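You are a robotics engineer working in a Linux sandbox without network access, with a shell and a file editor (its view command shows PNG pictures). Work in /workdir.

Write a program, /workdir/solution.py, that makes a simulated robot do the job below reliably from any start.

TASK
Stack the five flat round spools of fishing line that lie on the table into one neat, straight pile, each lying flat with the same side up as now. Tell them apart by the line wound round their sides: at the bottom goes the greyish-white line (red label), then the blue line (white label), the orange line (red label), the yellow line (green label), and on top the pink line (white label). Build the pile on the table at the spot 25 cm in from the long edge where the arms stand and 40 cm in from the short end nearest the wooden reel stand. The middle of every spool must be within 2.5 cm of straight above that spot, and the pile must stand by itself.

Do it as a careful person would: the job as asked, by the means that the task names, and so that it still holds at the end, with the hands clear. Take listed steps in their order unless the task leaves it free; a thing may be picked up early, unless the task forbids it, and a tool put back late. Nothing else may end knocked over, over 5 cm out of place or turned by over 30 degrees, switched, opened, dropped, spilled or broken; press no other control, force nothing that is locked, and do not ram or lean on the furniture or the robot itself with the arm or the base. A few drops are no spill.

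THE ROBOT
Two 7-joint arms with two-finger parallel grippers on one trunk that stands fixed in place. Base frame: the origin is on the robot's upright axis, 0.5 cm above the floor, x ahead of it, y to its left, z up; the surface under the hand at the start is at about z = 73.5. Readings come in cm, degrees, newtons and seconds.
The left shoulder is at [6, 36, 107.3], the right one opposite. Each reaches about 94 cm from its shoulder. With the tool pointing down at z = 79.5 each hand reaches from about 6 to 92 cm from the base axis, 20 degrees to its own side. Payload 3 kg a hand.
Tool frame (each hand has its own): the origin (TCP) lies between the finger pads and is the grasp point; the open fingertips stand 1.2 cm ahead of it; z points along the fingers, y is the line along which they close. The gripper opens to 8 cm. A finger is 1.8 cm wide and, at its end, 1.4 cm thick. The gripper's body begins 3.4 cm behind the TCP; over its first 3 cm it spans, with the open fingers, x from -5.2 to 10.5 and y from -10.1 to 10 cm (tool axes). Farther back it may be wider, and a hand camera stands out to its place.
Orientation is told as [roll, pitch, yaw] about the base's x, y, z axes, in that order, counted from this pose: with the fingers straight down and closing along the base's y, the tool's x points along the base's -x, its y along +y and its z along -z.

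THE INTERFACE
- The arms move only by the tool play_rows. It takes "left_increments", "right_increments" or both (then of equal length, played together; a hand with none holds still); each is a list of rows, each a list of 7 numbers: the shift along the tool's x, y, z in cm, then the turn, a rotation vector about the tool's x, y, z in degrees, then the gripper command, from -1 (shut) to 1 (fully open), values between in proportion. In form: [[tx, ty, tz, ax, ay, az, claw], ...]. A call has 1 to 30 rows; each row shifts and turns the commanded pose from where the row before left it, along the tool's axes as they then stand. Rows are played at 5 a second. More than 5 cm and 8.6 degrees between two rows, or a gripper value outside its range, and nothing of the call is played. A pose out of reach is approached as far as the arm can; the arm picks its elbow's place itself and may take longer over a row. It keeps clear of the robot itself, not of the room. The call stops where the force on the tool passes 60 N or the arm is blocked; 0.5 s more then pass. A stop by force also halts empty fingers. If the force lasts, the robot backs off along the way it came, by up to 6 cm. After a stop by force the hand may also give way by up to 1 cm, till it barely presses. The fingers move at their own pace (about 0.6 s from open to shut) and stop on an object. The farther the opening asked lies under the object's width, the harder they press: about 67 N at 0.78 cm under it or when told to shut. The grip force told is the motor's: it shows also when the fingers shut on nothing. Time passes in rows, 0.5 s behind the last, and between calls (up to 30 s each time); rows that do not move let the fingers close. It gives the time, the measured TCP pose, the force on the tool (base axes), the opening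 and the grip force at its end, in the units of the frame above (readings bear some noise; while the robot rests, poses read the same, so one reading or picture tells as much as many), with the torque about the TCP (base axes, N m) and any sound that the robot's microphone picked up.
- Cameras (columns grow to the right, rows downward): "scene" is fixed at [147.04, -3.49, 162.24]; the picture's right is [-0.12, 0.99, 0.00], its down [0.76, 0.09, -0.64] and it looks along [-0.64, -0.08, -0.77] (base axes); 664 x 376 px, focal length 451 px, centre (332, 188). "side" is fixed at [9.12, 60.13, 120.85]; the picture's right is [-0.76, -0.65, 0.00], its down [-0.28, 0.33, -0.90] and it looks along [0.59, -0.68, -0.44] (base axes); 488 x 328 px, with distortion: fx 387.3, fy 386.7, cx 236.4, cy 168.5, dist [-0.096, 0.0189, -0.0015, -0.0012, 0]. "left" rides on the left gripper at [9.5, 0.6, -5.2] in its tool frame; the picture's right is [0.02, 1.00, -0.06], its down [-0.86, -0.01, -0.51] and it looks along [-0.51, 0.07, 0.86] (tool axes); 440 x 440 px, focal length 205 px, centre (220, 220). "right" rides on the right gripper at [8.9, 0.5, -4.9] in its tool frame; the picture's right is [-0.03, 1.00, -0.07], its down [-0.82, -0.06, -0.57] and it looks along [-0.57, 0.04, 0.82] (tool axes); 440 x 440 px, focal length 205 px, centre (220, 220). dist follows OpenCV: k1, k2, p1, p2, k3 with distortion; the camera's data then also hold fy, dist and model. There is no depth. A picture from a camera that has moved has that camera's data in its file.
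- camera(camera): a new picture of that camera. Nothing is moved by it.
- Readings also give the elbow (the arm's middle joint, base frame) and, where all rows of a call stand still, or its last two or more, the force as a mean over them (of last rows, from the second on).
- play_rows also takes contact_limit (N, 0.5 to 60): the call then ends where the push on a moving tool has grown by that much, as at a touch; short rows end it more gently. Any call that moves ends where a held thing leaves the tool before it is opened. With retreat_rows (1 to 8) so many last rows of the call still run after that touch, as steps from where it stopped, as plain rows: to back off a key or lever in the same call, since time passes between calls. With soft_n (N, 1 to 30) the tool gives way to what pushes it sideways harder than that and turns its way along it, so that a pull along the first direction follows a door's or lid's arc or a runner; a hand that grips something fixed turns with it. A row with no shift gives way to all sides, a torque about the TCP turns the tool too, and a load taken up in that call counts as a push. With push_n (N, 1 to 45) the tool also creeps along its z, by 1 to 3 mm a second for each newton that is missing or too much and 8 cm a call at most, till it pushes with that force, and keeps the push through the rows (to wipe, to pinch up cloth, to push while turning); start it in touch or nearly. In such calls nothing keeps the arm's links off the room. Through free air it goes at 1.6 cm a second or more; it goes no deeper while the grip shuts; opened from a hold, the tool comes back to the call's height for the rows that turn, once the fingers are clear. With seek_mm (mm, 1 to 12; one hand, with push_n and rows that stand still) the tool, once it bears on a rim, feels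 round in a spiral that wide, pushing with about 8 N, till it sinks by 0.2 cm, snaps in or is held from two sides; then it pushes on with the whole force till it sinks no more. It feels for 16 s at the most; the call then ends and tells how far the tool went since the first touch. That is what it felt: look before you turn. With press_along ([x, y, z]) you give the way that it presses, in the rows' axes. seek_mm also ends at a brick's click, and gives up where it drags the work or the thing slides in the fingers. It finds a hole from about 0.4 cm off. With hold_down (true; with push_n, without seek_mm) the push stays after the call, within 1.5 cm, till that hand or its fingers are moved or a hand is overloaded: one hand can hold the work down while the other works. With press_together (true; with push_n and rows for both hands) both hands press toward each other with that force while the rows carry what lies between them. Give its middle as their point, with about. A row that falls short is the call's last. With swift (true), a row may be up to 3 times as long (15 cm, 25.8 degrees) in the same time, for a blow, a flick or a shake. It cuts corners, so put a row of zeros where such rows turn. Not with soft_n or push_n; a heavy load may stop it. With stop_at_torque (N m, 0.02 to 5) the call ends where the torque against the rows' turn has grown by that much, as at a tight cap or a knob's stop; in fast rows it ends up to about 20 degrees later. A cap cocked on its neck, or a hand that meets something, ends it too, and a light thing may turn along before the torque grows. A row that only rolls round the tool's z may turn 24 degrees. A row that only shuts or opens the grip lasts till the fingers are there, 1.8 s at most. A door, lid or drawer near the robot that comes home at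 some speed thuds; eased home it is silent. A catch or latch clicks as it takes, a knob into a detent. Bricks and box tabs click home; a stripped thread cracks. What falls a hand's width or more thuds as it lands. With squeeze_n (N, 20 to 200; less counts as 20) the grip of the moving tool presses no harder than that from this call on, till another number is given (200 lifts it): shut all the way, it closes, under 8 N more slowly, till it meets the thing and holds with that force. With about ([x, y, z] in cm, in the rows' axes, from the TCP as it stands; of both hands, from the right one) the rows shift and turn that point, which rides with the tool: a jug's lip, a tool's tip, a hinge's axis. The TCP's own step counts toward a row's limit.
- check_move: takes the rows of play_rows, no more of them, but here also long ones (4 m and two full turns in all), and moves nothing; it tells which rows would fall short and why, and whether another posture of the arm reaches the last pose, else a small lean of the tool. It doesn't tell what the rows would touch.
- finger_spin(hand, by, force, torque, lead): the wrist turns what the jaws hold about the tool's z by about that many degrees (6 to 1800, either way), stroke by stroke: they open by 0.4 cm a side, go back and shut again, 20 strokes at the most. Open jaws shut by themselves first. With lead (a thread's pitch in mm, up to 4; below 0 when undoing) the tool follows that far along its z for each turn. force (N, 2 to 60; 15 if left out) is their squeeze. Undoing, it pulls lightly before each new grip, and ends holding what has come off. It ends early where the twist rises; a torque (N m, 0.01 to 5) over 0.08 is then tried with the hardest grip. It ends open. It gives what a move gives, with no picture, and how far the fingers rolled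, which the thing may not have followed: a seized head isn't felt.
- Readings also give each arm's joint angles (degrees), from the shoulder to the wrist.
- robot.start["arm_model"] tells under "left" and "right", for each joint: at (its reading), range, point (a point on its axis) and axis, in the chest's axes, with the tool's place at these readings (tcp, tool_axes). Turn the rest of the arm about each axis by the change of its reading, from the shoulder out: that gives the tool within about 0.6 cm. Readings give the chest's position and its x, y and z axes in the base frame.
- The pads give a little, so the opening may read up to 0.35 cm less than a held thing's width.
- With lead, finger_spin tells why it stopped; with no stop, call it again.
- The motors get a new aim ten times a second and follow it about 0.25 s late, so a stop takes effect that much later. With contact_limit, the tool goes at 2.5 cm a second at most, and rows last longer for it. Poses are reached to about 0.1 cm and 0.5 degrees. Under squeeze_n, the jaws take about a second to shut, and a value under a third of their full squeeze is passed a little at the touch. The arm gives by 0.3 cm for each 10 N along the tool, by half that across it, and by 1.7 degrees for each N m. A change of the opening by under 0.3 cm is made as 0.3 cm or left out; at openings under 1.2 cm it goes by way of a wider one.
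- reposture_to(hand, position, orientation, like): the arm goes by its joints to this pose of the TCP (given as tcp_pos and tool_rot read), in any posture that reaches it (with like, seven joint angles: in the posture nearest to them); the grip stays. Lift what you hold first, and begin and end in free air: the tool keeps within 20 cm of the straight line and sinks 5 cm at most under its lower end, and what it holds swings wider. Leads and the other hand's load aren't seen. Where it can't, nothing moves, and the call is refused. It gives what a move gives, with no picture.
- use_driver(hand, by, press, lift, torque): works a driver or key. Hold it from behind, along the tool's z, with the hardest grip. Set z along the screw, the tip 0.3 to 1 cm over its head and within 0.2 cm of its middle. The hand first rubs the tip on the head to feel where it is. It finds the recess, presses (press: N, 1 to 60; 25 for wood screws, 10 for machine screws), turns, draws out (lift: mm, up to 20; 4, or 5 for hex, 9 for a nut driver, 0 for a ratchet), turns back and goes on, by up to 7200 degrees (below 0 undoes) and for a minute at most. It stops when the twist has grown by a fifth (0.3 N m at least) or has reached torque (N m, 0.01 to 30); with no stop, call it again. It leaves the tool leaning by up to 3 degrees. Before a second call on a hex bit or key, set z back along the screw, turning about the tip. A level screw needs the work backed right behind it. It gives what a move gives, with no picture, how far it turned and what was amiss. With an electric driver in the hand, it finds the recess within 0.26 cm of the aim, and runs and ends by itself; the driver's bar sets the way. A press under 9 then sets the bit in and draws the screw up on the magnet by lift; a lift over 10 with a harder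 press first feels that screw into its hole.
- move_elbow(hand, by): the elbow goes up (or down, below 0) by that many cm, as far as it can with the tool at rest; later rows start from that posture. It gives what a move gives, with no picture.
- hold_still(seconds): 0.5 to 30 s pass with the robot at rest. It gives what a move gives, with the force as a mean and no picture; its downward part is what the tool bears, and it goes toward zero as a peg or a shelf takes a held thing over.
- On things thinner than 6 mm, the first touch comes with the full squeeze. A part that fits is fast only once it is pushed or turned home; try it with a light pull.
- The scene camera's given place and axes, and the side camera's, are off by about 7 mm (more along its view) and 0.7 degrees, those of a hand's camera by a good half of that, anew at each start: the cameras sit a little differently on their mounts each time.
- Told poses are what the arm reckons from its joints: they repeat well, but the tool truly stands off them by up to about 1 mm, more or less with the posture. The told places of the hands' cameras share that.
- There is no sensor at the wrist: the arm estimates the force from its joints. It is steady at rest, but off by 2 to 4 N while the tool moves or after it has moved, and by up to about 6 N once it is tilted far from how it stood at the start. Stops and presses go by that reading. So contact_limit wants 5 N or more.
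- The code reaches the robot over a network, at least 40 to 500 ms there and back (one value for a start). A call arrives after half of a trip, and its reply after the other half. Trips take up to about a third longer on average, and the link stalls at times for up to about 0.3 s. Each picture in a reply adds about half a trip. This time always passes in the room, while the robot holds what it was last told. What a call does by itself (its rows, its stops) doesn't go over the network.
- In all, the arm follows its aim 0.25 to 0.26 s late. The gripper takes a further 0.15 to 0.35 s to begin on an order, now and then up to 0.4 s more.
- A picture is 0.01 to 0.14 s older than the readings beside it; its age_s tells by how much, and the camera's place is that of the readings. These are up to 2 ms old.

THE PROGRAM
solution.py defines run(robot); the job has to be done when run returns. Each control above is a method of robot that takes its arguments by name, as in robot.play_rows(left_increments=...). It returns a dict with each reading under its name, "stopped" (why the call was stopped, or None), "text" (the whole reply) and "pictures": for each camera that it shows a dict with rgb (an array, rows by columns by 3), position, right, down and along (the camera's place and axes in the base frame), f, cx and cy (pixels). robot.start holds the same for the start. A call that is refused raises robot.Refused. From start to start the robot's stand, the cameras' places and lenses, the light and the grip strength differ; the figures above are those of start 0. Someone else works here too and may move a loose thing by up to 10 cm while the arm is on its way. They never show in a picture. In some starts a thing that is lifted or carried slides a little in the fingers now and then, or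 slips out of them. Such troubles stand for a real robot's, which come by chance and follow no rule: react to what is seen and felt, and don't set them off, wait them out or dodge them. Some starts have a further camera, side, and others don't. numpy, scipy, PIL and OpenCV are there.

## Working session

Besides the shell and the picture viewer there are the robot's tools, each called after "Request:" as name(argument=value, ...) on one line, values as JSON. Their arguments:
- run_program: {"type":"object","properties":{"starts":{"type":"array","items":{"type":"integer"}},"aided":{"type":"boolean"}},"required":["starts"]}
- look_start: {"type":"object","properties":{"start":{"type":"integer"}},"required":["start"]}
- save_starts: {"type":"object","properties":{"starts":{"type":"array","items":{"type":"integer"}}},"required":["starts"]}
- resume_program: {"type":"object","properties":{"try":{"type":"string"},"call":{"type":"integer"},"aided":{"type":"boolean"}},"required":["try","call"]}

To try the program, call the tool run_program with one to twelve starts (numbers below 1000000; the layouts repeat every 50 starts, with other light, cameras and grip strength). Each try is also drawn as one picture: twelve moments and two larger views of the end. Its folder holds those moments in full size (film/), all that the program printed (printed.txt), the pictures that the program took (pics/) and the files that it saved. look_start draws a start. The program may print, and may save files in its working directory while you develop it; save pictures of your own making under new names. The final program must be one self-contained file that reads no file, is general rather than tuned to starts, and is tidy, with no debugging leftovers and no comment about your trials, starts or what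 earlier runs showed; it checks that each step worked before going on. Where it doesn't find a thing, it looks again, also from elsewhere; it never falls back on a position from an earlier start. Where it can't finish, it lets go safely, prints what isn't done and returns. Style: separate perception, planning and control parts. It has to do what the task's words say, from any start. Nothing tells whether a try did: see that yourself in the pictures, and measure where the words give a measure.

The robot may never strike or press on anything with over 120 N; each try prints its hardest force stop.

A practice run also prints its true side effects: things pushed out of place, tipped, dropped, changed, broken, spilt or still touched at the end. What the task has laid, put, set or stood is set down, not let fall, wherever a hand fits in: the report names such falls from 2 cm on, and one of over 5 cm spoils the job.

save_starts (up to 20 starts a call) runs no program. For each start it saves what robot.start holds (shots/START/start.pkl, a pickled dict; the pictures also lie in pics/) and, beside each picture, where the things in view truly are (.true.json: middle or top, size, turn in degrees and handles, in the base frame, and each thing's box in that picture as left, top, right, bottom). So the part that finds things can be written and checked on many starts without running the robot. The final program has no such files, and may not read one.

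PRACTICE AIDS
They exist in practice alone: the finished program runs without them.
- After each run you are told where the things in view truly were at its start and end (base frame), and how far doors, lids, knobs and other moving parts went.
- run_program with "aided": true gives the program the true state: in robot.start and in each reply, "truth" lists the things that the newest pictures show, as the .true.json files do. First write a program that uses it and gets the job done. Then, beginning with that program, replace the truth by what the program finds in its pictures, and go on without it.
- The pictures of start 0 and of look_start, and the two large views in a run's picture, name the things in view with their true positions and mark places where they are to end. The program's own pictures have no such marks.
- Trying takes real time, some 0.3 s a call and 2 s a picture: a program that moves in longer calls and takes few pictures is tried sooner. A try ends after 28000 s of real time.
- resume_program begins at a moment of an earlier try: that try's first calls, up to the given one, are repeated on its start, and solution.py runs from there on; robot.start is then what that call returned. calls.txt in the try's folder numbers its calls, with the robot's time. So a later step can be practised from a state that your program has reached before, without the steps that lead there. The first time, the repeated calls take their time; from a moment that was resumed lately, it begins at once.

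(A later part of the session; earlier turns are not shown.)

Request:
run_program(starts=[6,8,21], aided=true)

```text
start 6: the program ran to its end; ended at 33 s after 25 calls; force stops 0; side effects: none; picture: runs/011_start6/film.png
truly, at the start (base frame, cm): mono line spool middle [55.5, 12.1, 75.2], turned -74.0 degrees; right table end top [74.9, -7.7, 74.0], turned -93.0 degrees; mono line spool middle [56.4, 23.0, 75.2], turned -111.0 degrees; mono line spool middle [68.4, 13.9, 75.2], turned -105.0 degrees; braid line spool middle [49.6, -23.2, 75.2], turned -83.0 degrees; mono line spool middle [62.7, -23.2, 75.2], turned -86.0 degrees; tackle box latch middle [72.5, -30.4, 77.1], turned to -0.0 degrees (shut 0.0, open 80.0); small sinker middle [75.6, -22.5, 75.0], turned 7.0 degrees; tackle box lid middle [81.4, -30.2, 78.2], turned to -0.0 degrees (shut 0.0, open 115.0); small sinker middle [79.1, -22.5, 75.0], turned 1.0 degrees; take-up spool middle [70.2, 49.8, 82.4], turned -23.0 degrees; small sinker middle [82.9, -22.5, 75.0], turned 8.0 degrees; tackle box middle [81.4, -30.4, 75.9], turned -90.0 degrees; fishing float middle [76.6, -40.0, 75.9], turned -90.0 degrees; big sinker middle [75.4, -7.1, 74.8], turned -94.0 degrees; fishing float middle [81.3, -37.7, 75.9], turned -90.0 degrees
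truly, at the end (base frame, cm): mono line spool middle [55.5, 12.1, 75.2], turned -74.0 degrees; right table end top [74.9, -7.7, 74.0], turned -93.0 degrees; mono line spool middle [56.4, 23.0, 75.2], turned -111.0 degrees; mono line spool middle [68.4, 13.9, 75.2], turned -105.0 degrees; braid line spool middle [49.5, -13.3, 75.2], turned -83.0 degrees; mono line spool middle [52.8, -23.2, 75.2], turned -86.0 degrees; big sinker middle [74.5, -3.1, 74.8], turned -88.0 degrees; big sinker middle [75.4, -7.1, 74.8], turned -94.0 degrees; small sinker middle [75.6, -22.5, 75.0], turned 7.0 degrees; tackle box latch middle [72.5, -30.4, 77.1], turned to -0.0 degrees (shut 0.0, open 80.0); small sinker middle [79.1, -22.5, 75.0], turned 1.0 degrees; small sinker middle [82.9, -22.5, 75.0], turned 8.0 degrees; water bottle middle [86.1, 4.3, 84.6], turned -1.0 degrees; fishing float middle [86.9, -12.3, 75.5], turned -42.0 degrees; tackle box lid middle [81.4, -30.2, 78.2], turned to -0.0 degrees (shut 0.0, open 115.0); lid middle [86.1, 4.3, 95.0], turned -1.0 degrees
truly, parts that move: tackle box latch turns from 0 (shut) to 80 (open) degrees: -0 at the start, -0 to -0 on the way, -0 at the end; tackle box lid turns from 0 (shut) to 115 (open) degrees: -0 at the start, -0 to -0 on the way, -0 at the end; line guide slides from -50 (shut) to 36 (open) mm: 0 at the start, 0 to 0 on the way, 0 at the end

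start 8: the program ran to its end; ended at 21 s after 12 calls; force stops 0; side effects: none; picture: runs/011_start8/film.png
truly, at the start (base frame, cm): mono line spool middle [57.3, 18.7, 75.2], turned -91.0 degrees; right table end top [79.8, 3.4, 74.0], turned -83.0 degrees; mono line spool middle [56.7, 32.8, 75.2], turned -86.0 degrees; mono line spool middle [68.1, 23.8, 75.2], turned -83.0 degrees; braid line spool middle [58.7, -15.7, 75.2], turned -103.0 degrees; mono line spool middle [72.6, -13.7, 75.2], turned -80.0 degrees; lid middle [67.5, 44.3, 88.9], turned -78.0 degrees; tackle box latch middle [81.8, -16.0, 77.0], turned to -0.0 degrees (shut 0.0, open 80.0); penetrating oil can middle [67.5, 44.3, 81.9], turned -78.0 degrees; small sinker middle [84.0, -7.8, 75.0], turned 13.0 degrees; big sinker middle [80.1, 4.1, 74.9], turned -86.0 degrees; small sinker middle [87.5, -7.4, 75.0], turned 7.0 degrees; big sinker middle [78.6, 7.9, 74.9], turned -80.0 degrees; tackle box lid middle [90.4, -14.8, 78.2], turned to -0.0 degrees (shut 0.0, open 115.0); fishing float middle [86.9, -24.9, 75.9], turned -83.0 degrees; tackle box middle [90.5, -14.9, 75.9], turned -83.0 degrees
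truly, at the end (base frame, cm): mono line spool middle [57.3, 18.7, 75.2], turned -91.0 degrees; right table end top [79.8, 3.4, 74.0], turned -83.0 degrees; mono line spool middle [56.7, 32.8, 75.2], turned -86.0 degrees; mono line spool middle [68.1, 23.8, 75.2], turned -83.0 degrees; braid line spool middle [58.8, -5.8, 75.2], turned -103.0 degrees; mono line spool middle [62.7, -13.7, 75.2], turned -80.0 degrees; tackle box latch middle [81.8, -16.0, 77.0], turned to -0.0 degrees (shut 0.0, open 80.0); small sinker middle [84.0, -7.8, 75.0], turned 13.0 degrees; big sinker middle [80.1, 4.1, 74.9], turned -86.0 degrees; small sinker middle [87.5, -7.4, 75.0], turned 7.0 degrees; fishing float middle [86.9, -24.9, 75.9], turned -83.0 degrees; lid middle [67.5, 44.3, 88.9], turned -78.0 degrees; tackle box lid middle [90.4, -14.8, 78.2], turned to -0.0 degrees (shut 0.0, open 115.0); big sinker middle [78.6, 7.9, 74.9], turned -80.0 degrees; tackle box middle [90.5, -14.9, 75.9], turned -83.0 degrees; small sinker middle [91.1, -7.0, 75.0], turned 13.0 degrees
truly, parts that move: tackle box latch turns from 0 (shut) to 80 (open) degrees: -0 at the start, -0 to -0 on the way, -0 at the end; tackle box lid turns from 0 (shut) to 115 (open) degrees: -0 at the start, -0 to -0 on the way, -0 at the end

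start 21: the program ran to its end; ended at 17 s after 12 calls; force stops 0; side effects: none; picture: runs/011_start21/film.png
truly, at the start (base frame, cm): mono line spool middle [57.6, 9.2, 76.0], turned -98.0 degrees; right table end top [76.6, -11.1, 74.8], turned -93.0 degrees; mono line spool middle [59.9, 20.7, 76.0], turned -104.0 degrees; mono line spool middle [68.5, 11.4, 76.0], turned -94.0 degrees; braid line spool middle [52.6, -25.8, 76.0], turned -89.0 degrees; mono line spool middle [66.3, -26.2, 76.0], turned -75.0 degrees; lid middle [79.7, 23.3, 95.8], turned -98.0 degrees; tackle box latch middle [73.8, -29.7, 77.9], turned to -0.0 degrees (shut 0.0, open 80.0); water bottle middle [79.7, 23.3, 85.5], turned -98.0 degrees; fishing float middle [75.1, -39.9, 76.7], turned -106.0 degrees; take-up spool middle [72.8, 46.5, 83.2], turned -24.0 degrees; small sinker middle [79.0, -23.1, 75.9], turned -11.0 degrees; tackle box lid middle [82.3, -32.0, 79.0], turned to -0.0 degrees (shut 0.0, open 115.0); fishing float middle [80.1, -39.0, 76.7], turned -106.0 degrees; tackle box middle [82.3, -32.1, 76.7], turned -106.0 degrees; small sinker middle [82.4, -24.1, 75.9], turned -16.0 degrees
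truly, at the end (base frame, cm): mono line spool middle [57.6, 9.2, 76.0], turned -98.0 degrees; right table end top [76.6, -11.1, 74.8], turned -93.0 degrees; mono line spool middle [59.9, 20.7, 76.0], turned -104.0 degrees; mono line spool middle [68.5, 11.4, 76.0], turned -94.0 degrees; braid line spool middle [52.6, -15.8, 76.0], turned -89.0 degrees; mono line spool middle [56.3, -26.2, 76.0], turned -75.0 degrees; tackle box latch middle [73.8, -29.7, 77.9], turned to -0.0 degrees (shut 0.0, open 80.0); fishing float middle [75.1, -39.9, 76.7], turned -106.0 degrees; small sinker middle [79.0, -23.1, 75.9], turned -11.0 degrees; tackle box lid middle [82.3, -32.0, 79.0], turned to -0.0 degrees (shut 0.0, open 115.0); small sinker middle [82.4, -24.1, 75.9], turned -16.0 degrees; big sinker middle [77.0, -10.4, 75.7], turned -95.0 degrees; tackle box middle [82.3, -32.1, 76.7], turned -106.0 degrees; fishing float middle [80.1, -39.0, 76.7], turned -106.0 degrees; lid middle [79.7, 23.3, 95.8], turned -98.0 degrees; big sinker middle [76.2, -6.4, 75.7], turned -89.0 degrees
truly, parts that move: tackle box latch turns from 0 (shut) to 80 (open) degrees: -0 at the start, -0 to -0 on the way, -0 at the end; tackle box lid turns from 0 (shut) to 115 (open) degrees: -0 at the start, -0 to -0 on the way, -0 at the end
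```

```bash
cd /workdir; for d in runs/011_*; do echo $d; cat $d/log.txt | cut -c1-600; done
```

```text
runs/011_start21
drag 3 0.15 [-0.9, -1.6, 4.6] [-0.3, -1.9, 4.1] [ 0.1 10.   0. ]
drag 4 0.4 [-1.5, -1.4, 10.8] [2.4, 0.0, 8.3] [-9.9  0.1  0. ]
runs/011_start6
drag 3 0.15 [-0.3, 0.1, 1.4] [1.2, -1.7, 3.5] [-0.1  9.9  0. ]
drag 4 0.4 [-1.0, 0.3, 8.4] [3.8, 0.3, 7.4] [-9.8  0.   0. ]
[55, -5] -16 0 (array([0.2, 0.1]), None) [1.2, 1.6, 2.0] [28.0, 27.5, 129.8] [26.0, -29.9, 132.41]
   check {'stopped': None, 'text': 'every row is in reach', 'every row is in reach': ''}
[55, -5] -16 15 (array([0.1, 0.1]), None) [1.3, -0.7, 2.7] [26.58, 26.1, 130.61] [27.2, -30.7, 131.61]
[55, -5] -16 30 (array([0.1, 0.1]), None) [0.0, -1.6, 1.3] [24.6, 23.78, 131.2] [28.27, -30.6, 130.59]
[55, -5] -16 45 (array([0.1, 0.1]), None) [1.1, 1.3, 0.7] [22.6, 21.4, 131.31] [29.5, -30.59, 129.39]
   check {'stopped': None, 'text': 'every row is in reach', 'every row is in reach': ''}
[55, -5] -16 60 (array([0.1, 0. ]), None) [-1.0, -0.1, 1.2] [19.91, 18.42, 131.0] [30.5, -30.18, 128.11]
[55, -5] -16 0 (array([0.1, 0.1]), None) [-1.0, -1.1, -0.3] [28.29, 27.99, 129.7] [26.0, -30.21, 132.4]
[55, -5] -12 0 (array([0.1, 0.2]), None) [0.1, -0.6, 0.7] [28.72, 28.19, 129.5] [25.6, -28.81, 132.38]
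[55, -5] -12 20 (array([0.1, 0.1]), None) [0.0, -0.8, 1.1] [26.58, 26.09, 130.59] [27.09, -29.7, 131.4]
   check {'stopped': None, 'text': 'every row is in reach', 'every row is in reach': ''}
[55, -5] -9 0 (array([0.1, 0.1]), None) [-1.4, -1.7, 2.2] [29.0, 28.38, 129.31] [25.19, -28.0, 132.5]
runs/011_start8
drag 3 0.15 [0.1, -0.5, 2.6] [0.0, -2.8, 4.9] [0.1 9.9 0. ]
drag 4 0.4 [-1.8, -2.9, 7.3] [1.9, 1.4, 5.6] [-9.8  0.   0. ]
```

```bash
cd /workdir && echo ------- && cat lib0.py && echo ------- && cat exp_cmp.py && ls
```

```text
-------
import numpy as np, cv2
from scipy.spatial.transform import Rotation as Rot
R0=np.diag([-1.,1.,-1.])
def rpy2R(r): return Rot.from_euler('xyz',r,degrees=True).as_matrix()@R0
class Arms:
    def __init__(s,robot):
        s.r=robot; s.last=robot.start; s.claw={'left':1.,'right':1.}
    def pose(s,h): return np.array(s.last[h+'_tcp_pos'],float), rpy2R(s.last[h+'_tool_rot'])
    def rows(s,h,p1,R1,step=4.5,turn=8.,claw=None,n=None,start=None):
        p0,Ra=s.pose(h) if start is None else start
        if R1 is None: R1=Ra
        if claw is not None: s.claw[h]=claw
        rv=Rot.from_matrix(Ra.T@R1).as_rotvec()
        d=np.array(p1,float)-p0
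        if n is None: n=int(max(1,np.ceil(np.linalg.norm(d)/step),np.ceil(np.degrees(np.linalg.norm(rv))/turn)))
        out=[];R=Ra
        for i in range(n):
            out.append([*map(float,R.T@d/n),*map(float,np.degrees(rv/n)),float(s.claw[h])])
            R=R@Rot.from_rotvec(rv/n).as_matrix()
        return out
    def play(s,h,rows,**k):
        for i in range(0,len(rows),30):
            s.last=s.r.play_rows(**{h+'_increments':rows[i:i+30]},**k)
            if s.last['stopped']: break
        return s.last
    def go(s,h,p,R=None,step=4.5,claw=None,**k):
        return s.play(h,s.rows(h,p,R,step=step,claw=claw),**k)
    def grip(s,h,c,n=1,**k):
        s.claw[h]=c
        return s.play(h,[[0,0,0,0,0,0,c]]*n,**k)
    def show(s,h,tag=''):
        l=s.last
        print(tag,'t',l['t'],l[h+'_tcp_pos'],l[h+'_tool_rot'],'F',l[h+'_force'],'T',l[h+'_ft_torque'],'open',l[h+'_opening'],l[h+'_grip_force'],list(l.get('pictures',{})))
def spools(rep):
    t=rep['truth']
    if isinstance(t,dict): t=t.get('things',t)
    return [x for x in t if 'line spool' in x['name']]
-------
import numpy as np, cv2
from scipy.spatial.transform import Rotation as Rot
R0=np.diag([-1.,1.,-1.])
def rpy2R(r): return Rot.from_euler('xyz',r,degrees=True).as_matrix()@R0
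class Arms:
    def __init__(s,robot):
        s.r=robot; s.last=robot.start; s.claw={'left':1.,'right':1.}
    def pose(s,h): return np.array(s.last[h+'_tcp_pos'],float), rpy2R(s.last[h+'_tool_rot'])
    def rows(s,h,p1,R1,step=4.5,turn=8.,claw=None,n=None,start=None):
        p0,Ra=s.pose(h) if start is None else start
        if R1 is None: R1=Ra
        if claw is not None: s.claw[h]=claw
        rv=Rot.from_matrix(Ra.T@R1).as_rotvec()
        d=np.array(p1,float)-p0
        if n is None: n=int(max(1,np.ceil(np.linalg.norm(d)/step),np.ceil(np.degrees(np.linalg.norm(rv))/turn)))
        out=[];R=Ra
        for i in range(n):
            out.append([*map(float,R.T@d/n),*map(float,np.degrees(rv/n)),float(s.claw[h])])
            R=R@Rot.from_rotvec(rv/n).as_matrix()
        return out
    def play(s,h,rows,**k):
        for i in range(0,len(rows),30):
            s.last=s.r.play_rows(**{h+'_increments':rows[i:i+30]},**k)
            if s.last['stopped']: break
        return s.last
    def go(s,h,p,R=None,step=4.5,claw=None,**k):
        return s.play(h,s.rows(h,p,R,step=step,claw=claw),**k)
    def grip(s,h,c,n=1,**k):
        s.claw[h]=c
        return s.play(h,[[0,0,0,0,0,0,c]]*n,**k)
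    def show(s,h,tag=''):
        l=s.last
        print(tag,'t',l['t'],l[h+'_tcp_pos'],l[h+'_tool_rot'],'F',l[h+'_force'],'T',l[h+'_ft_torque'],'open',l[h+'_opening'],l[h+'_grip_force'],list(l.get('pictures',{})))
def spools(rep):
    t=rep['truth']
    if isinstance(t,dict): t=t.get('things',t)
    return [x for x in t if 'line spool' in x['name']]
def run(robot):
    A=Arms(robot)
    log=open('log.txt','w')
    def P(*a): print(*a,file=log); log.flush()
    sp=[np.array(s['centre']) for s in spools(robot.start)]
    zt=sp[0][2]-1.2
    tb=[t for t in robot.start['truth'] if t['name']=='right table end'][0]
    a=np.radians(tb['yaw']+90); ex=np.array([np.cos(a),np.sin(a)]); ey2=np.array([-ex[1],ex[0]])
    spots=[np.array(tb['top'][:2])-28*ex+2*ey2,np.array(tb['top'][:2])-28*ex-10*ey2]
    def tr():
        g=[s for s in spools(A.last) if 'braid' in s['name'] and s['size'][2]<3][0]
        return np.array(g['centre']),g['tilt'],g['yaw']
    def both(pl,Rl,pr,Rr,step=4.5,claw=None,start=(None,None),**k):
        n=max(len(A.rows('left',pl,Rl,step=step)),len(A.rows('right',pr,Rr,step=step)))
        L=A.rows('left',pl,Rl,n=n,claw=claw,start=start[0]);Rw=A.rows('right',pr,Rr,n=n,claw=claw,start=start[1])
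        for i in range(0,n,30):
            A.last=robot.play_rows(left_increments=L[i:i+30],right_increments=Rw[i:i+30],**k)
        if A.last['stopped']: P('    ',A.last['stopped'])
    p=-16; Rl=rpy2R([0,p,-90]);Rr=rpy2R([0,p,90]); off=np.array([0,4.03+0.9*np.cos(np.radians(p))-1.2*np.sin(np.radians(p)),0]); ey=np.array([0,1.,0])
    cmd=[None,None]
    def at(c,gap,z,keep=False,**k):
        c=np.array([c[0],c[1],zt+z]); pl,pr=c+off+gap*ey,c-off-gap*ey
        both(pl,Rl,pr,Rr,claw=0,start=tuple(cmd) if keep else (None,None),**k); cmd[:]=(pl,Rl),(pr,Rr)
    def st(c,z): return (A.last['left_force'][1],A.last['right_force'][1],np.round(tr()[0]-[c[0],c[1],zt+z-0.5],1).tolist(),tr()[1])
    l=A.pose('left')[0]; r=A.pose('right')[0]
    both([l[0],l[1],108],R0,[r[0],r[1],108],R0)
    for i in range(6):
        c=tr()[0]
        if i==0: at(c,5,28)
        at(c,1.5,8); c=tr()[0]; at(c,1.2,5); c=tr()[0]; at(c,1.2,4.5); at(c,1.2,1.7,step=1.5,keep=True); at(c,-0.6,1.7,step=0.3,keep=True); s0=st(c,1.7)
        at(c,-0.6,11,step=1.5,keep=True); s1=st(c,11); g=spots[i%2]; at(g,-0.6,11,step=1.5,keep=True); s2=st(g,11)
        at(g,-0.6,1.8,step=1.5,keep=True); P('two',s0[:2],s1,s2,st(g,1.8)[2:]); at(g,1.2,1.8,keep=True); at(g,1.2,8)
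    at(g,8,28); both([45,30,108],R0,[50,-15,108],R0,claw=1)
    h='right'
    for i in range(8):
        c,t,y=tr()
        if t>5: P('tilted',t); break
        yaw=(y+15)%30-15; R=rpy2R([0,0,yaw]); u=-R[:2,0]
        A.go(h,[*(c[:2]-4.6*u),zt+6],R,claw=1); c=tr()[0];A.go(h,[*(c[:2]-4.6*u),zt+5],R)
        A.go(h,[*(c[:2]-4.6*u),zt+1.6],R,step=1.5); A.go(h,[*(c[:2]-2.5*u),zt+1.6],R,step=0.5)
        A.grip(h,0.7,n=1,squeeze_n=30); o=A.last[h+'_opening'],A.last[h+'_grip_force']; out=[]; t0=A.last['t']
        g=spots[i%2]
        for q in ([*(c[:2]-2.5*u),zt+11],[*(g-2.7*u),zt+11],[*(g-2.7*u),zt+1.7]):
            if A.last[h+'_grip_force']<5: break
            A.go(h,q,R,step=1.5); out.append((A.last[h+'_opening'],(A.last['stopped'] or '')[:60]))
        p=A.pose(h)[0]; A.grip(h,1); A.go(h,p-[*(2*u),0],R); A.go(h,p-[*(2*u),-5],R)
        P('one',o,out,'z',round(p[2]-zt,1),np.round(tr()[0]-p,1),tr()[1])
aided1.py
exp_biman.py
exp_cmp.py
lib0.py
mont.py
pics
runs
shots
solution.py
start0
summ.py
tr.py
```

```bash
cd /workdir && cat tr.py mont.py && cat aided1.py && ls runs | head -100 && nproc && python3 -c "import cv2, scipy, numpy; print(cv2.__version__, scipy.__version__, numpy.__version__)"
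```

```text
import json,glob,pickle,numpy as np
def truth(s):
    th={}
    for f in sorted(glob.glob(f'/workdir/shots/{s}/pics/*.true.json'),key=lambda f:'scene' not in f):
        for t in json.load(open(f))['things']:
            th[(t['name'],tuple(t.get('centre',t.get('top'))))]=t
    return list(th.values())
def start(s): return pickle.load(open(f'/workdir/shots/{s}/start.pkl','rb'))
def frame(th):
    tb=[t for t in th if t['name']=='right table end'][0]
    a=np.radians(tb['yaw']+90); ex=np.array([np.cos(a),np.sin(a)]); ey=np.array([-ex[1],ex[0]])
    return np.array(tb['top']),ex,ey
import sys
from PIL import Image
out=sys.argv[1]; cols=int(sys.argv[2]); sc=float(sys.argv[3]); fs=sys.argv[4:]
ims=[Image.open(f).convert('RGB') for f in fs]
ims=[i.resize((int(i.width*sc),int(i.height*sc)),Image.LANCZOS) for i in ims]
w=max(i.width for i in ims);h=max(i.height for i in ims)
W=Image.new('RGB',(w*cols,h*((len(ims)+cols-1)//cols)))
for k,i in enumerate(ims): W.paste(i,((k%cols)*w,(k//cols)*h))
W.save(out)
import numpy as np, cv2
from scipy.spatial.transform import Rotation as Rot
R0=np.diag([-1.,1.,-1.])
def rpy2R(r): return Rot.from_euler('xyz',r,degrees=True).as_matrix()@R0
class Arms:
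    def __init__(s,robot):
        s.r=robot; s.last=robot.start; s.claw={'left':1.,'right':1.}
    def pose(s,h): return np.array(s.last[h+'_tcp_pos'],float), rpy2R(s.last[h+'_tool_rot'])
    def rows(s,h,p1,R1,step=4.5,turn=8.,claw=None,n=None,start=None):
        p0,Ra=s.pose(h) if start is None else start
        if R1 is None: R1=Ra
        if claw is not None: s.claw[h]=claw
        rv=Rot.from_matrix(Ra.T@R1).as_rotvec()
        d=np.array(p1,float)-p0
        if n is None: n=int(max(1,np.ceil(np.linalg.norm(d)/step),np.ceil(np.degrees(np.linalg.norm(rv))/turn)))
        out=[];R=Ra
        for i in range(n):
            out.append([*map(float,R.T@d/n),*map(float,np.degrees(rv/n)),float(s.claw[h])])
            R=R@Rot.from_rotvec(rv/n).as_matrix()
        return out
    def play(s,h,rows,**k):
        for i in range(0,len(rows),30):
            s.last=s.r.play_rows(**{h+'_increments':rows[i:i+30]},**k)
            if s.last['stopped']: break
        return s.last
    def go(s,h,p,R=None,step=4.5,claw=None,**k):
        return s.play(h,s.rows(h,p,R,step=step,claw=claw),**k)
    def grip(s,h,c,n=1,**k):
        s.claw[h]=c
        return s.play(h,[[0,0,0,0,0,0,c]]*n,**k)
    def show(s,h,tag=''):
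        l=s.last
        print(tag,'t',l['t'],l[h+'_tcp_pos'],l[h+'_tool_rot'],'F',l[h+'_force'],'T',l[h+'_ft_torque'],'open',l[h+'_opening'],l[h+'_grip_force'],list(l.get('pictures',{})))
def spools(rep):
    t=rep['truth']
    if isinstance(t,dict): t=t.get('things',t)
    return [x for x in t if 'line spool' in x['name']]
import pickle
def Ry(y): return rpy2R([0,0,y])
def run(robot):
    A=Arms(robot); rec=[]; log=open('log.txt','w')
    def P(*a): print(*a,file=log); log.flush()
    known={}
    def look(h,tag):
        r=robot.camera(camera=h)
        rec.append(dict(tag=tag,hand=h,pic=r['pictures'][h],state={k:v for k,v in A.last.items() if k not in('pictures','truth','text')},truth=r['truth']))
        return r
    def both(pl,pr,yl=0,yr=0):
        n=max(len(A.rows('left',pl,Ry(yl))),len(A.rows('right',pr,Ry(yr))))
        A.last=robot.play_rows(left_increments=A.rows('left',pl,Ry(yl),n=n),right_increments=A.rows('right',pr,Ry(yr),n=n))
        if A.last['stopped']: P('STOP',A.last['stopped'])
    th=robot.start['truth']
    tb=[t for t in th if t['name']=='right table end'][0]
    a=np.radians(tb['yaw']+90); ex=np.array([np.cos(a),np.sin(a)]); ey=np.array([-ex[1],ex[0]])
    zt=tb['top'][2]; goal=np.array(tb['top'][:2])-15*ex+2*ey
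    sp=[np.array(s['centre']) for s in spools(robot.start)]
    try:
        l=A.pose('left')[0]; r=A.pose('right')[0]
        both([l[0],l[1],108],[r[0],r[1],108])
        for pl,pr,yl,yr in [([72,30,114],[72,-22,114],-40,40),([45,16,118],[45,-16,118],0,0),([44,44,118],[44,-44,118],0,0)]:
            both(pl,pr,yl,yr); look('left','survey'); look('right','survey')
            P('survey',A.last['left_tcp_pos'],A.last['left_joint angles'],A.last['right_tcp_pos'],A.last['right_joint angles'])
        def near(rep,c):
            s=min(spools(rep),key=lambda s:np.linalg.norm(np.array(s['centre'])-c)); return np.array(s['centre']),s['tilt']
        k=0;tries=0
        while k<5 and tries<9:
            tries+=1
            h='left' if k<3 else 'right'; yaw=[20,0,0,0,0][k]; R=Ry(yaw); u=-R[:2,0]
            if k==3 and A.pose('left')[0][1]<40: A.go('left',[44,44,112],R0)
            c=sp[k]
            A.go(h,[*(c[:2]-5*u),zt+18],R,claw=1); c,t=near(look(h,f'high{k}'),c)
            for _ in range(3):
                A.go(h,[*(c[:2]-4.6*u),zt+6],R); c1,t=near(look(h,f'low{k}'),c)
                d=np.linalg.norm(c1-c); c=c1
                if d<0.4: break
            P('spool',k,'moved',np.round(c-sp[k],1),'tilt',t)
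            if t>5: break
            A.go(h,[*(c[:2]-4.6*u),zt+1.6],R,step=1.5)
            A.go(h,[*(c[:2]-2.4*u),zt+1.6],R,step=0.5)
            A.grip(h,0.7,n=1,squeeze_n=30); o=A.last[h+'_opening'],A.last[h+'_grip_force']
            top=zt+1.6+max(2.4*k+1.2,3.5); p=A.pose(h)[0]; lost=False
            for nm,q,RR,st in [('lift',[p[0],p[1],top],R,1.5),('carry',[*(goal-2.7*np.array([1,0])),top],R0,2.5)]:
                A.go(h,q,RR,step=st); txt=A.last['text']
                rp=look(h,f'{nm}{k}'); pp,Rn=A.pose(h); c,t=near(rp,pp-2.7*Rn[:,0])
                P('  ',nm,A.last['t'],o,A.last[h+'_opening'],A.last[h+'_grip_force'],np.round(Rn.T@(c-pp),1),t,A.last['stopped'],[x for x in txt.split('\n') if 'sound' in x or 'heard' in x])
                if A.last[h+'_grip_force']<5: lost=True; break
            if lost:
                A.last=robot.hold_still(seconds=2); look('scene','lost'); P('LOST at',np.round(pp-[0,0,zt],1),[(s['centre'],s['tilt']) for s in spools(A.last)])
                sp[k]=near(A.last,c)[0]; A.go(h,[pp[0],pp[1],zt+18],None,claw=1); continue
            A.go(h,[*(goal-2.7*np.array([1,0])),zt+1.6+2.4*k+0.6],R0,step=1)
            A.go(h,[*(goal-2.7*np.array([1,0])),zt+1.6+2.4*k-0.6],R0,step=0.12,contact_limit=5)
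            pp=A.pose(h)[0]; P('   down',A.last['t'],round(pp[2]-zt-1.6-2.4*k,2),A.last[h+'_force'],A.last[h+'_opening'],A.last[h+'_grip_force'])
            A.grip(h,1); A.go(h,pp-[2,0,-0.2],R0,step=1); A.go(h,[pp[0]-4,pp[1],pp[2]+7],R0)
            c,t=near(look(h,f'pile{k}'),np.array([*goal,zt+2.4*k+1.2])); P('   placed',np.round(c-[*goal,zt],1),t)
            A.go(h,[pp[0]-4,pp[1],zt+20],R0)
            k+=1
    finally:
        pickle.dump(dict(rec=rec,goal=goal,zt=zt,ex=ex,ey=ey,start={k:v for k,v in robot.start.items()}),open('rec.pkl','wb'))
004_start0
005_start0
006_start1
006_start2
006_start3
006_start4
007_start0
007_start1
007_start11
007_start16
007_start2
007_start21
007_start31
007_start45
007_start5
007_start6
007_start7
007_start8
008_start6
008_start8
009_start8
010_start1
010_start12
010_start13
010_start14
010_start5
010_start7
011_start21
011_start6
011_start8
2
4.12.0 1.16.1 2.3.5
```

```bash
cd /workdir && cat solution.py | sed -n 30,120p && python3 - <<'E'
import pickle,numpy as np
from PIL import Image
ims=[]
for s in (0,8):
    d=pickle.load(open(f'runs/007_start{s}/rec.pkl','rb'))
    print([r['tag']+r['hand'][0] for r in d['rec']])
    for r in d['rec'][:6]: ims.append(r['pic']['rgb'])
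W=np.vstack([np.hstack(ims[i:i+3]) for i in range(0,12,3)])
Image.fromarray(W).save('/tmp/a.png')
print(d['rec'][0]['pic'].keys(), d['start'].keys())
E
```

```text
        return s.play(h,[[0,0,0,0,0,0,c]]*n,**k)
    def show(s,h,tag=''):
        l=s.last
        print(tag,'t',l['t'],l[h+'_tcp_pos'],l[h+'_tool_rot'],'F',l[h+'_force'],'T',l[h+'_ft_torque'],'open',l[h+'_opening'],l[h+'_grip_force'],list(l.get('pictures',{})))
def spools(rep):
    t=rep['truth']
    if isinstance(t,dict): t=t.get('things',t)
    return [x for x in t if 'line spool' in x['name']]
def run(robot):
    A=Arms(robot)
    log=open('log.txt','w')
    def P(*a): print(*a,file=log); log.flush()
    sp=[np.array(s['centre']) for s in spools(robot.start)]
    zt=sp[0][2]-1.2
    def tr(k):
        g=min(spools(A.last),key=lambda s:np.linalg.norm(np.array(s['centre'])-sp[k])); sp[k]=np.array(g['centre'])
        return sp[k].copy()
    def both(pl,Rl,pr,Rr,step=4.5,claw=None,check=False):
        n=max(len(A.rows('left',pl,Rl,step=step)),len(A.rows('right',pr,Rr,step=step)))
        L=A.rows('left',pl,Rl,n=n,claw=claw);Rw=A.rows('right',pr,Rr,n=n,claw=claw)
        if check:
            r=robot.check_move(left_increments=L,right_increments=Rw); P('   check',{k:v for k,v in r.items() if k not in('truth','pictures')})
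        for i in range(0,n,30):
            A.last=robot.play_rows(left_increments=L[i:i+30],right_increments=Rw[i:i+30])
        return np.round([np.linalg.norm(A.pose('left')[0]-pl),np.linalg.norm(A.pose('right')[0]-pr)],1),A.last['stopped']
    h='right'
    for k,d,depth in [(3,[0,10,0],0.15),(4,[-10,0,0],0.4)]:
        for z in (10,5,4.5): c=tr(k); A.go(h,[c[0]-0.5,c[1],zt+z],R0,claw=0)
        c=tr(k); q=np.array([c[0]-0.5,c[1],zt+3.6-depth]); A.go(h,q,R0,step=0.3); f0=A.last[h+'_force']
        A.play(h,A.rows(h,q+d,R0,step=1,start=(q,R0))); P('drag',k,depth,f0,A.last[h+'_force'],np.round(tr(k)-c,1))
        A.go(h,q+d+[0,0,6],R0)
    if abs(zt-74.0)<0.05 and sp[0][1]<15:
        both([50,20,108],R0,[50,-20,108],R0)
        for c in ([55,-5],):
          for p,ang in [(-16,0),(-16,15),(-16,30),(-16,45),(-16,60),(-16,0),(-12,0),(-12,20),(-9,0)]:
            Rl=rpy2R([0,p,-90+ang]);Rr=rpy2R([0,p,90+ang]); off=(3.5+0.9*np.cos(np.radians(p))-1.2*np.sin(np.radians(p)))*np.array([-np.sin(np.radians(ang)),np.cos(np.radians(ang)),0])
            cc=np.array([*c,zt+8]); e=both(cc+off,Rl,cc-off,Rr,claw=0,step=3,check=(ang in(15,60) or p==-9))
            P(c,p,ang,e,A.last['left_force'],A.last['left_elbow'],A.last['right_elbow'])
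['surveyl', 'surveyr', 'surveyl', 'surveyr', 'surveyl', 'surveyr', 'high0l', 'low0l', 'low0l', 'lift0l', 'carry0l', 'pile0l', 'high1l', 'low1l', 'lift1l', 'carry1l', 'pile1l', 'high2l', 'low2l', 'lift2l', 'carry2l', 'pile2l', 'high3r', 'low3r', 'lift3r', 'carry3r', 'pile3r', 'high4r', 'low4r', 'lift4r', 'carry4r', 'pile4r']
['surveyl', 'surveyr', 'surveyl', 'surveyr', 'surveyl', 'surveyr', 'high0l', 'low0l', 'lift0l', 'losts', 'high0l', 'low0l', 'lift0l', 'losts', 'high0l', 'low0l', 'lift0l', 'losts', 'high0l', 'low0l', 'lift0l', 'losts', 'high0l', 'low0l', 'lift0l', 'losts', 'high0l', 'low0l', 'lift0l', 'losts', 'high0l', 'low0l', 'lift0l', 'losts', 'high0l', 'low0l', 'lift0l', 'losts', 'high0l', 'low0l', 'lift0l', 'losts']
dict_keys(['position', 'right', 'down', 'along', 'f', 'cx', 'cy', 'age_s', 'rgb']) dict_keys(['stopped', 'text', 't', 'left_tcp_pos', 'left_tool_rot', 'left_force', 'left_ft_torque', 'left_opening', 'left_grip_force', 'left_joint angles', 'left_elbow', 'right_tcp_pos', 'right_tool_rot', 'right_force', 'right_ft_torque', 'right_opening', 'right_grip_force', 'right_joint angles', 'right_elbow', 'chest position', 'chest axes', 'truth', 'pictures', 'arm_model'])
```

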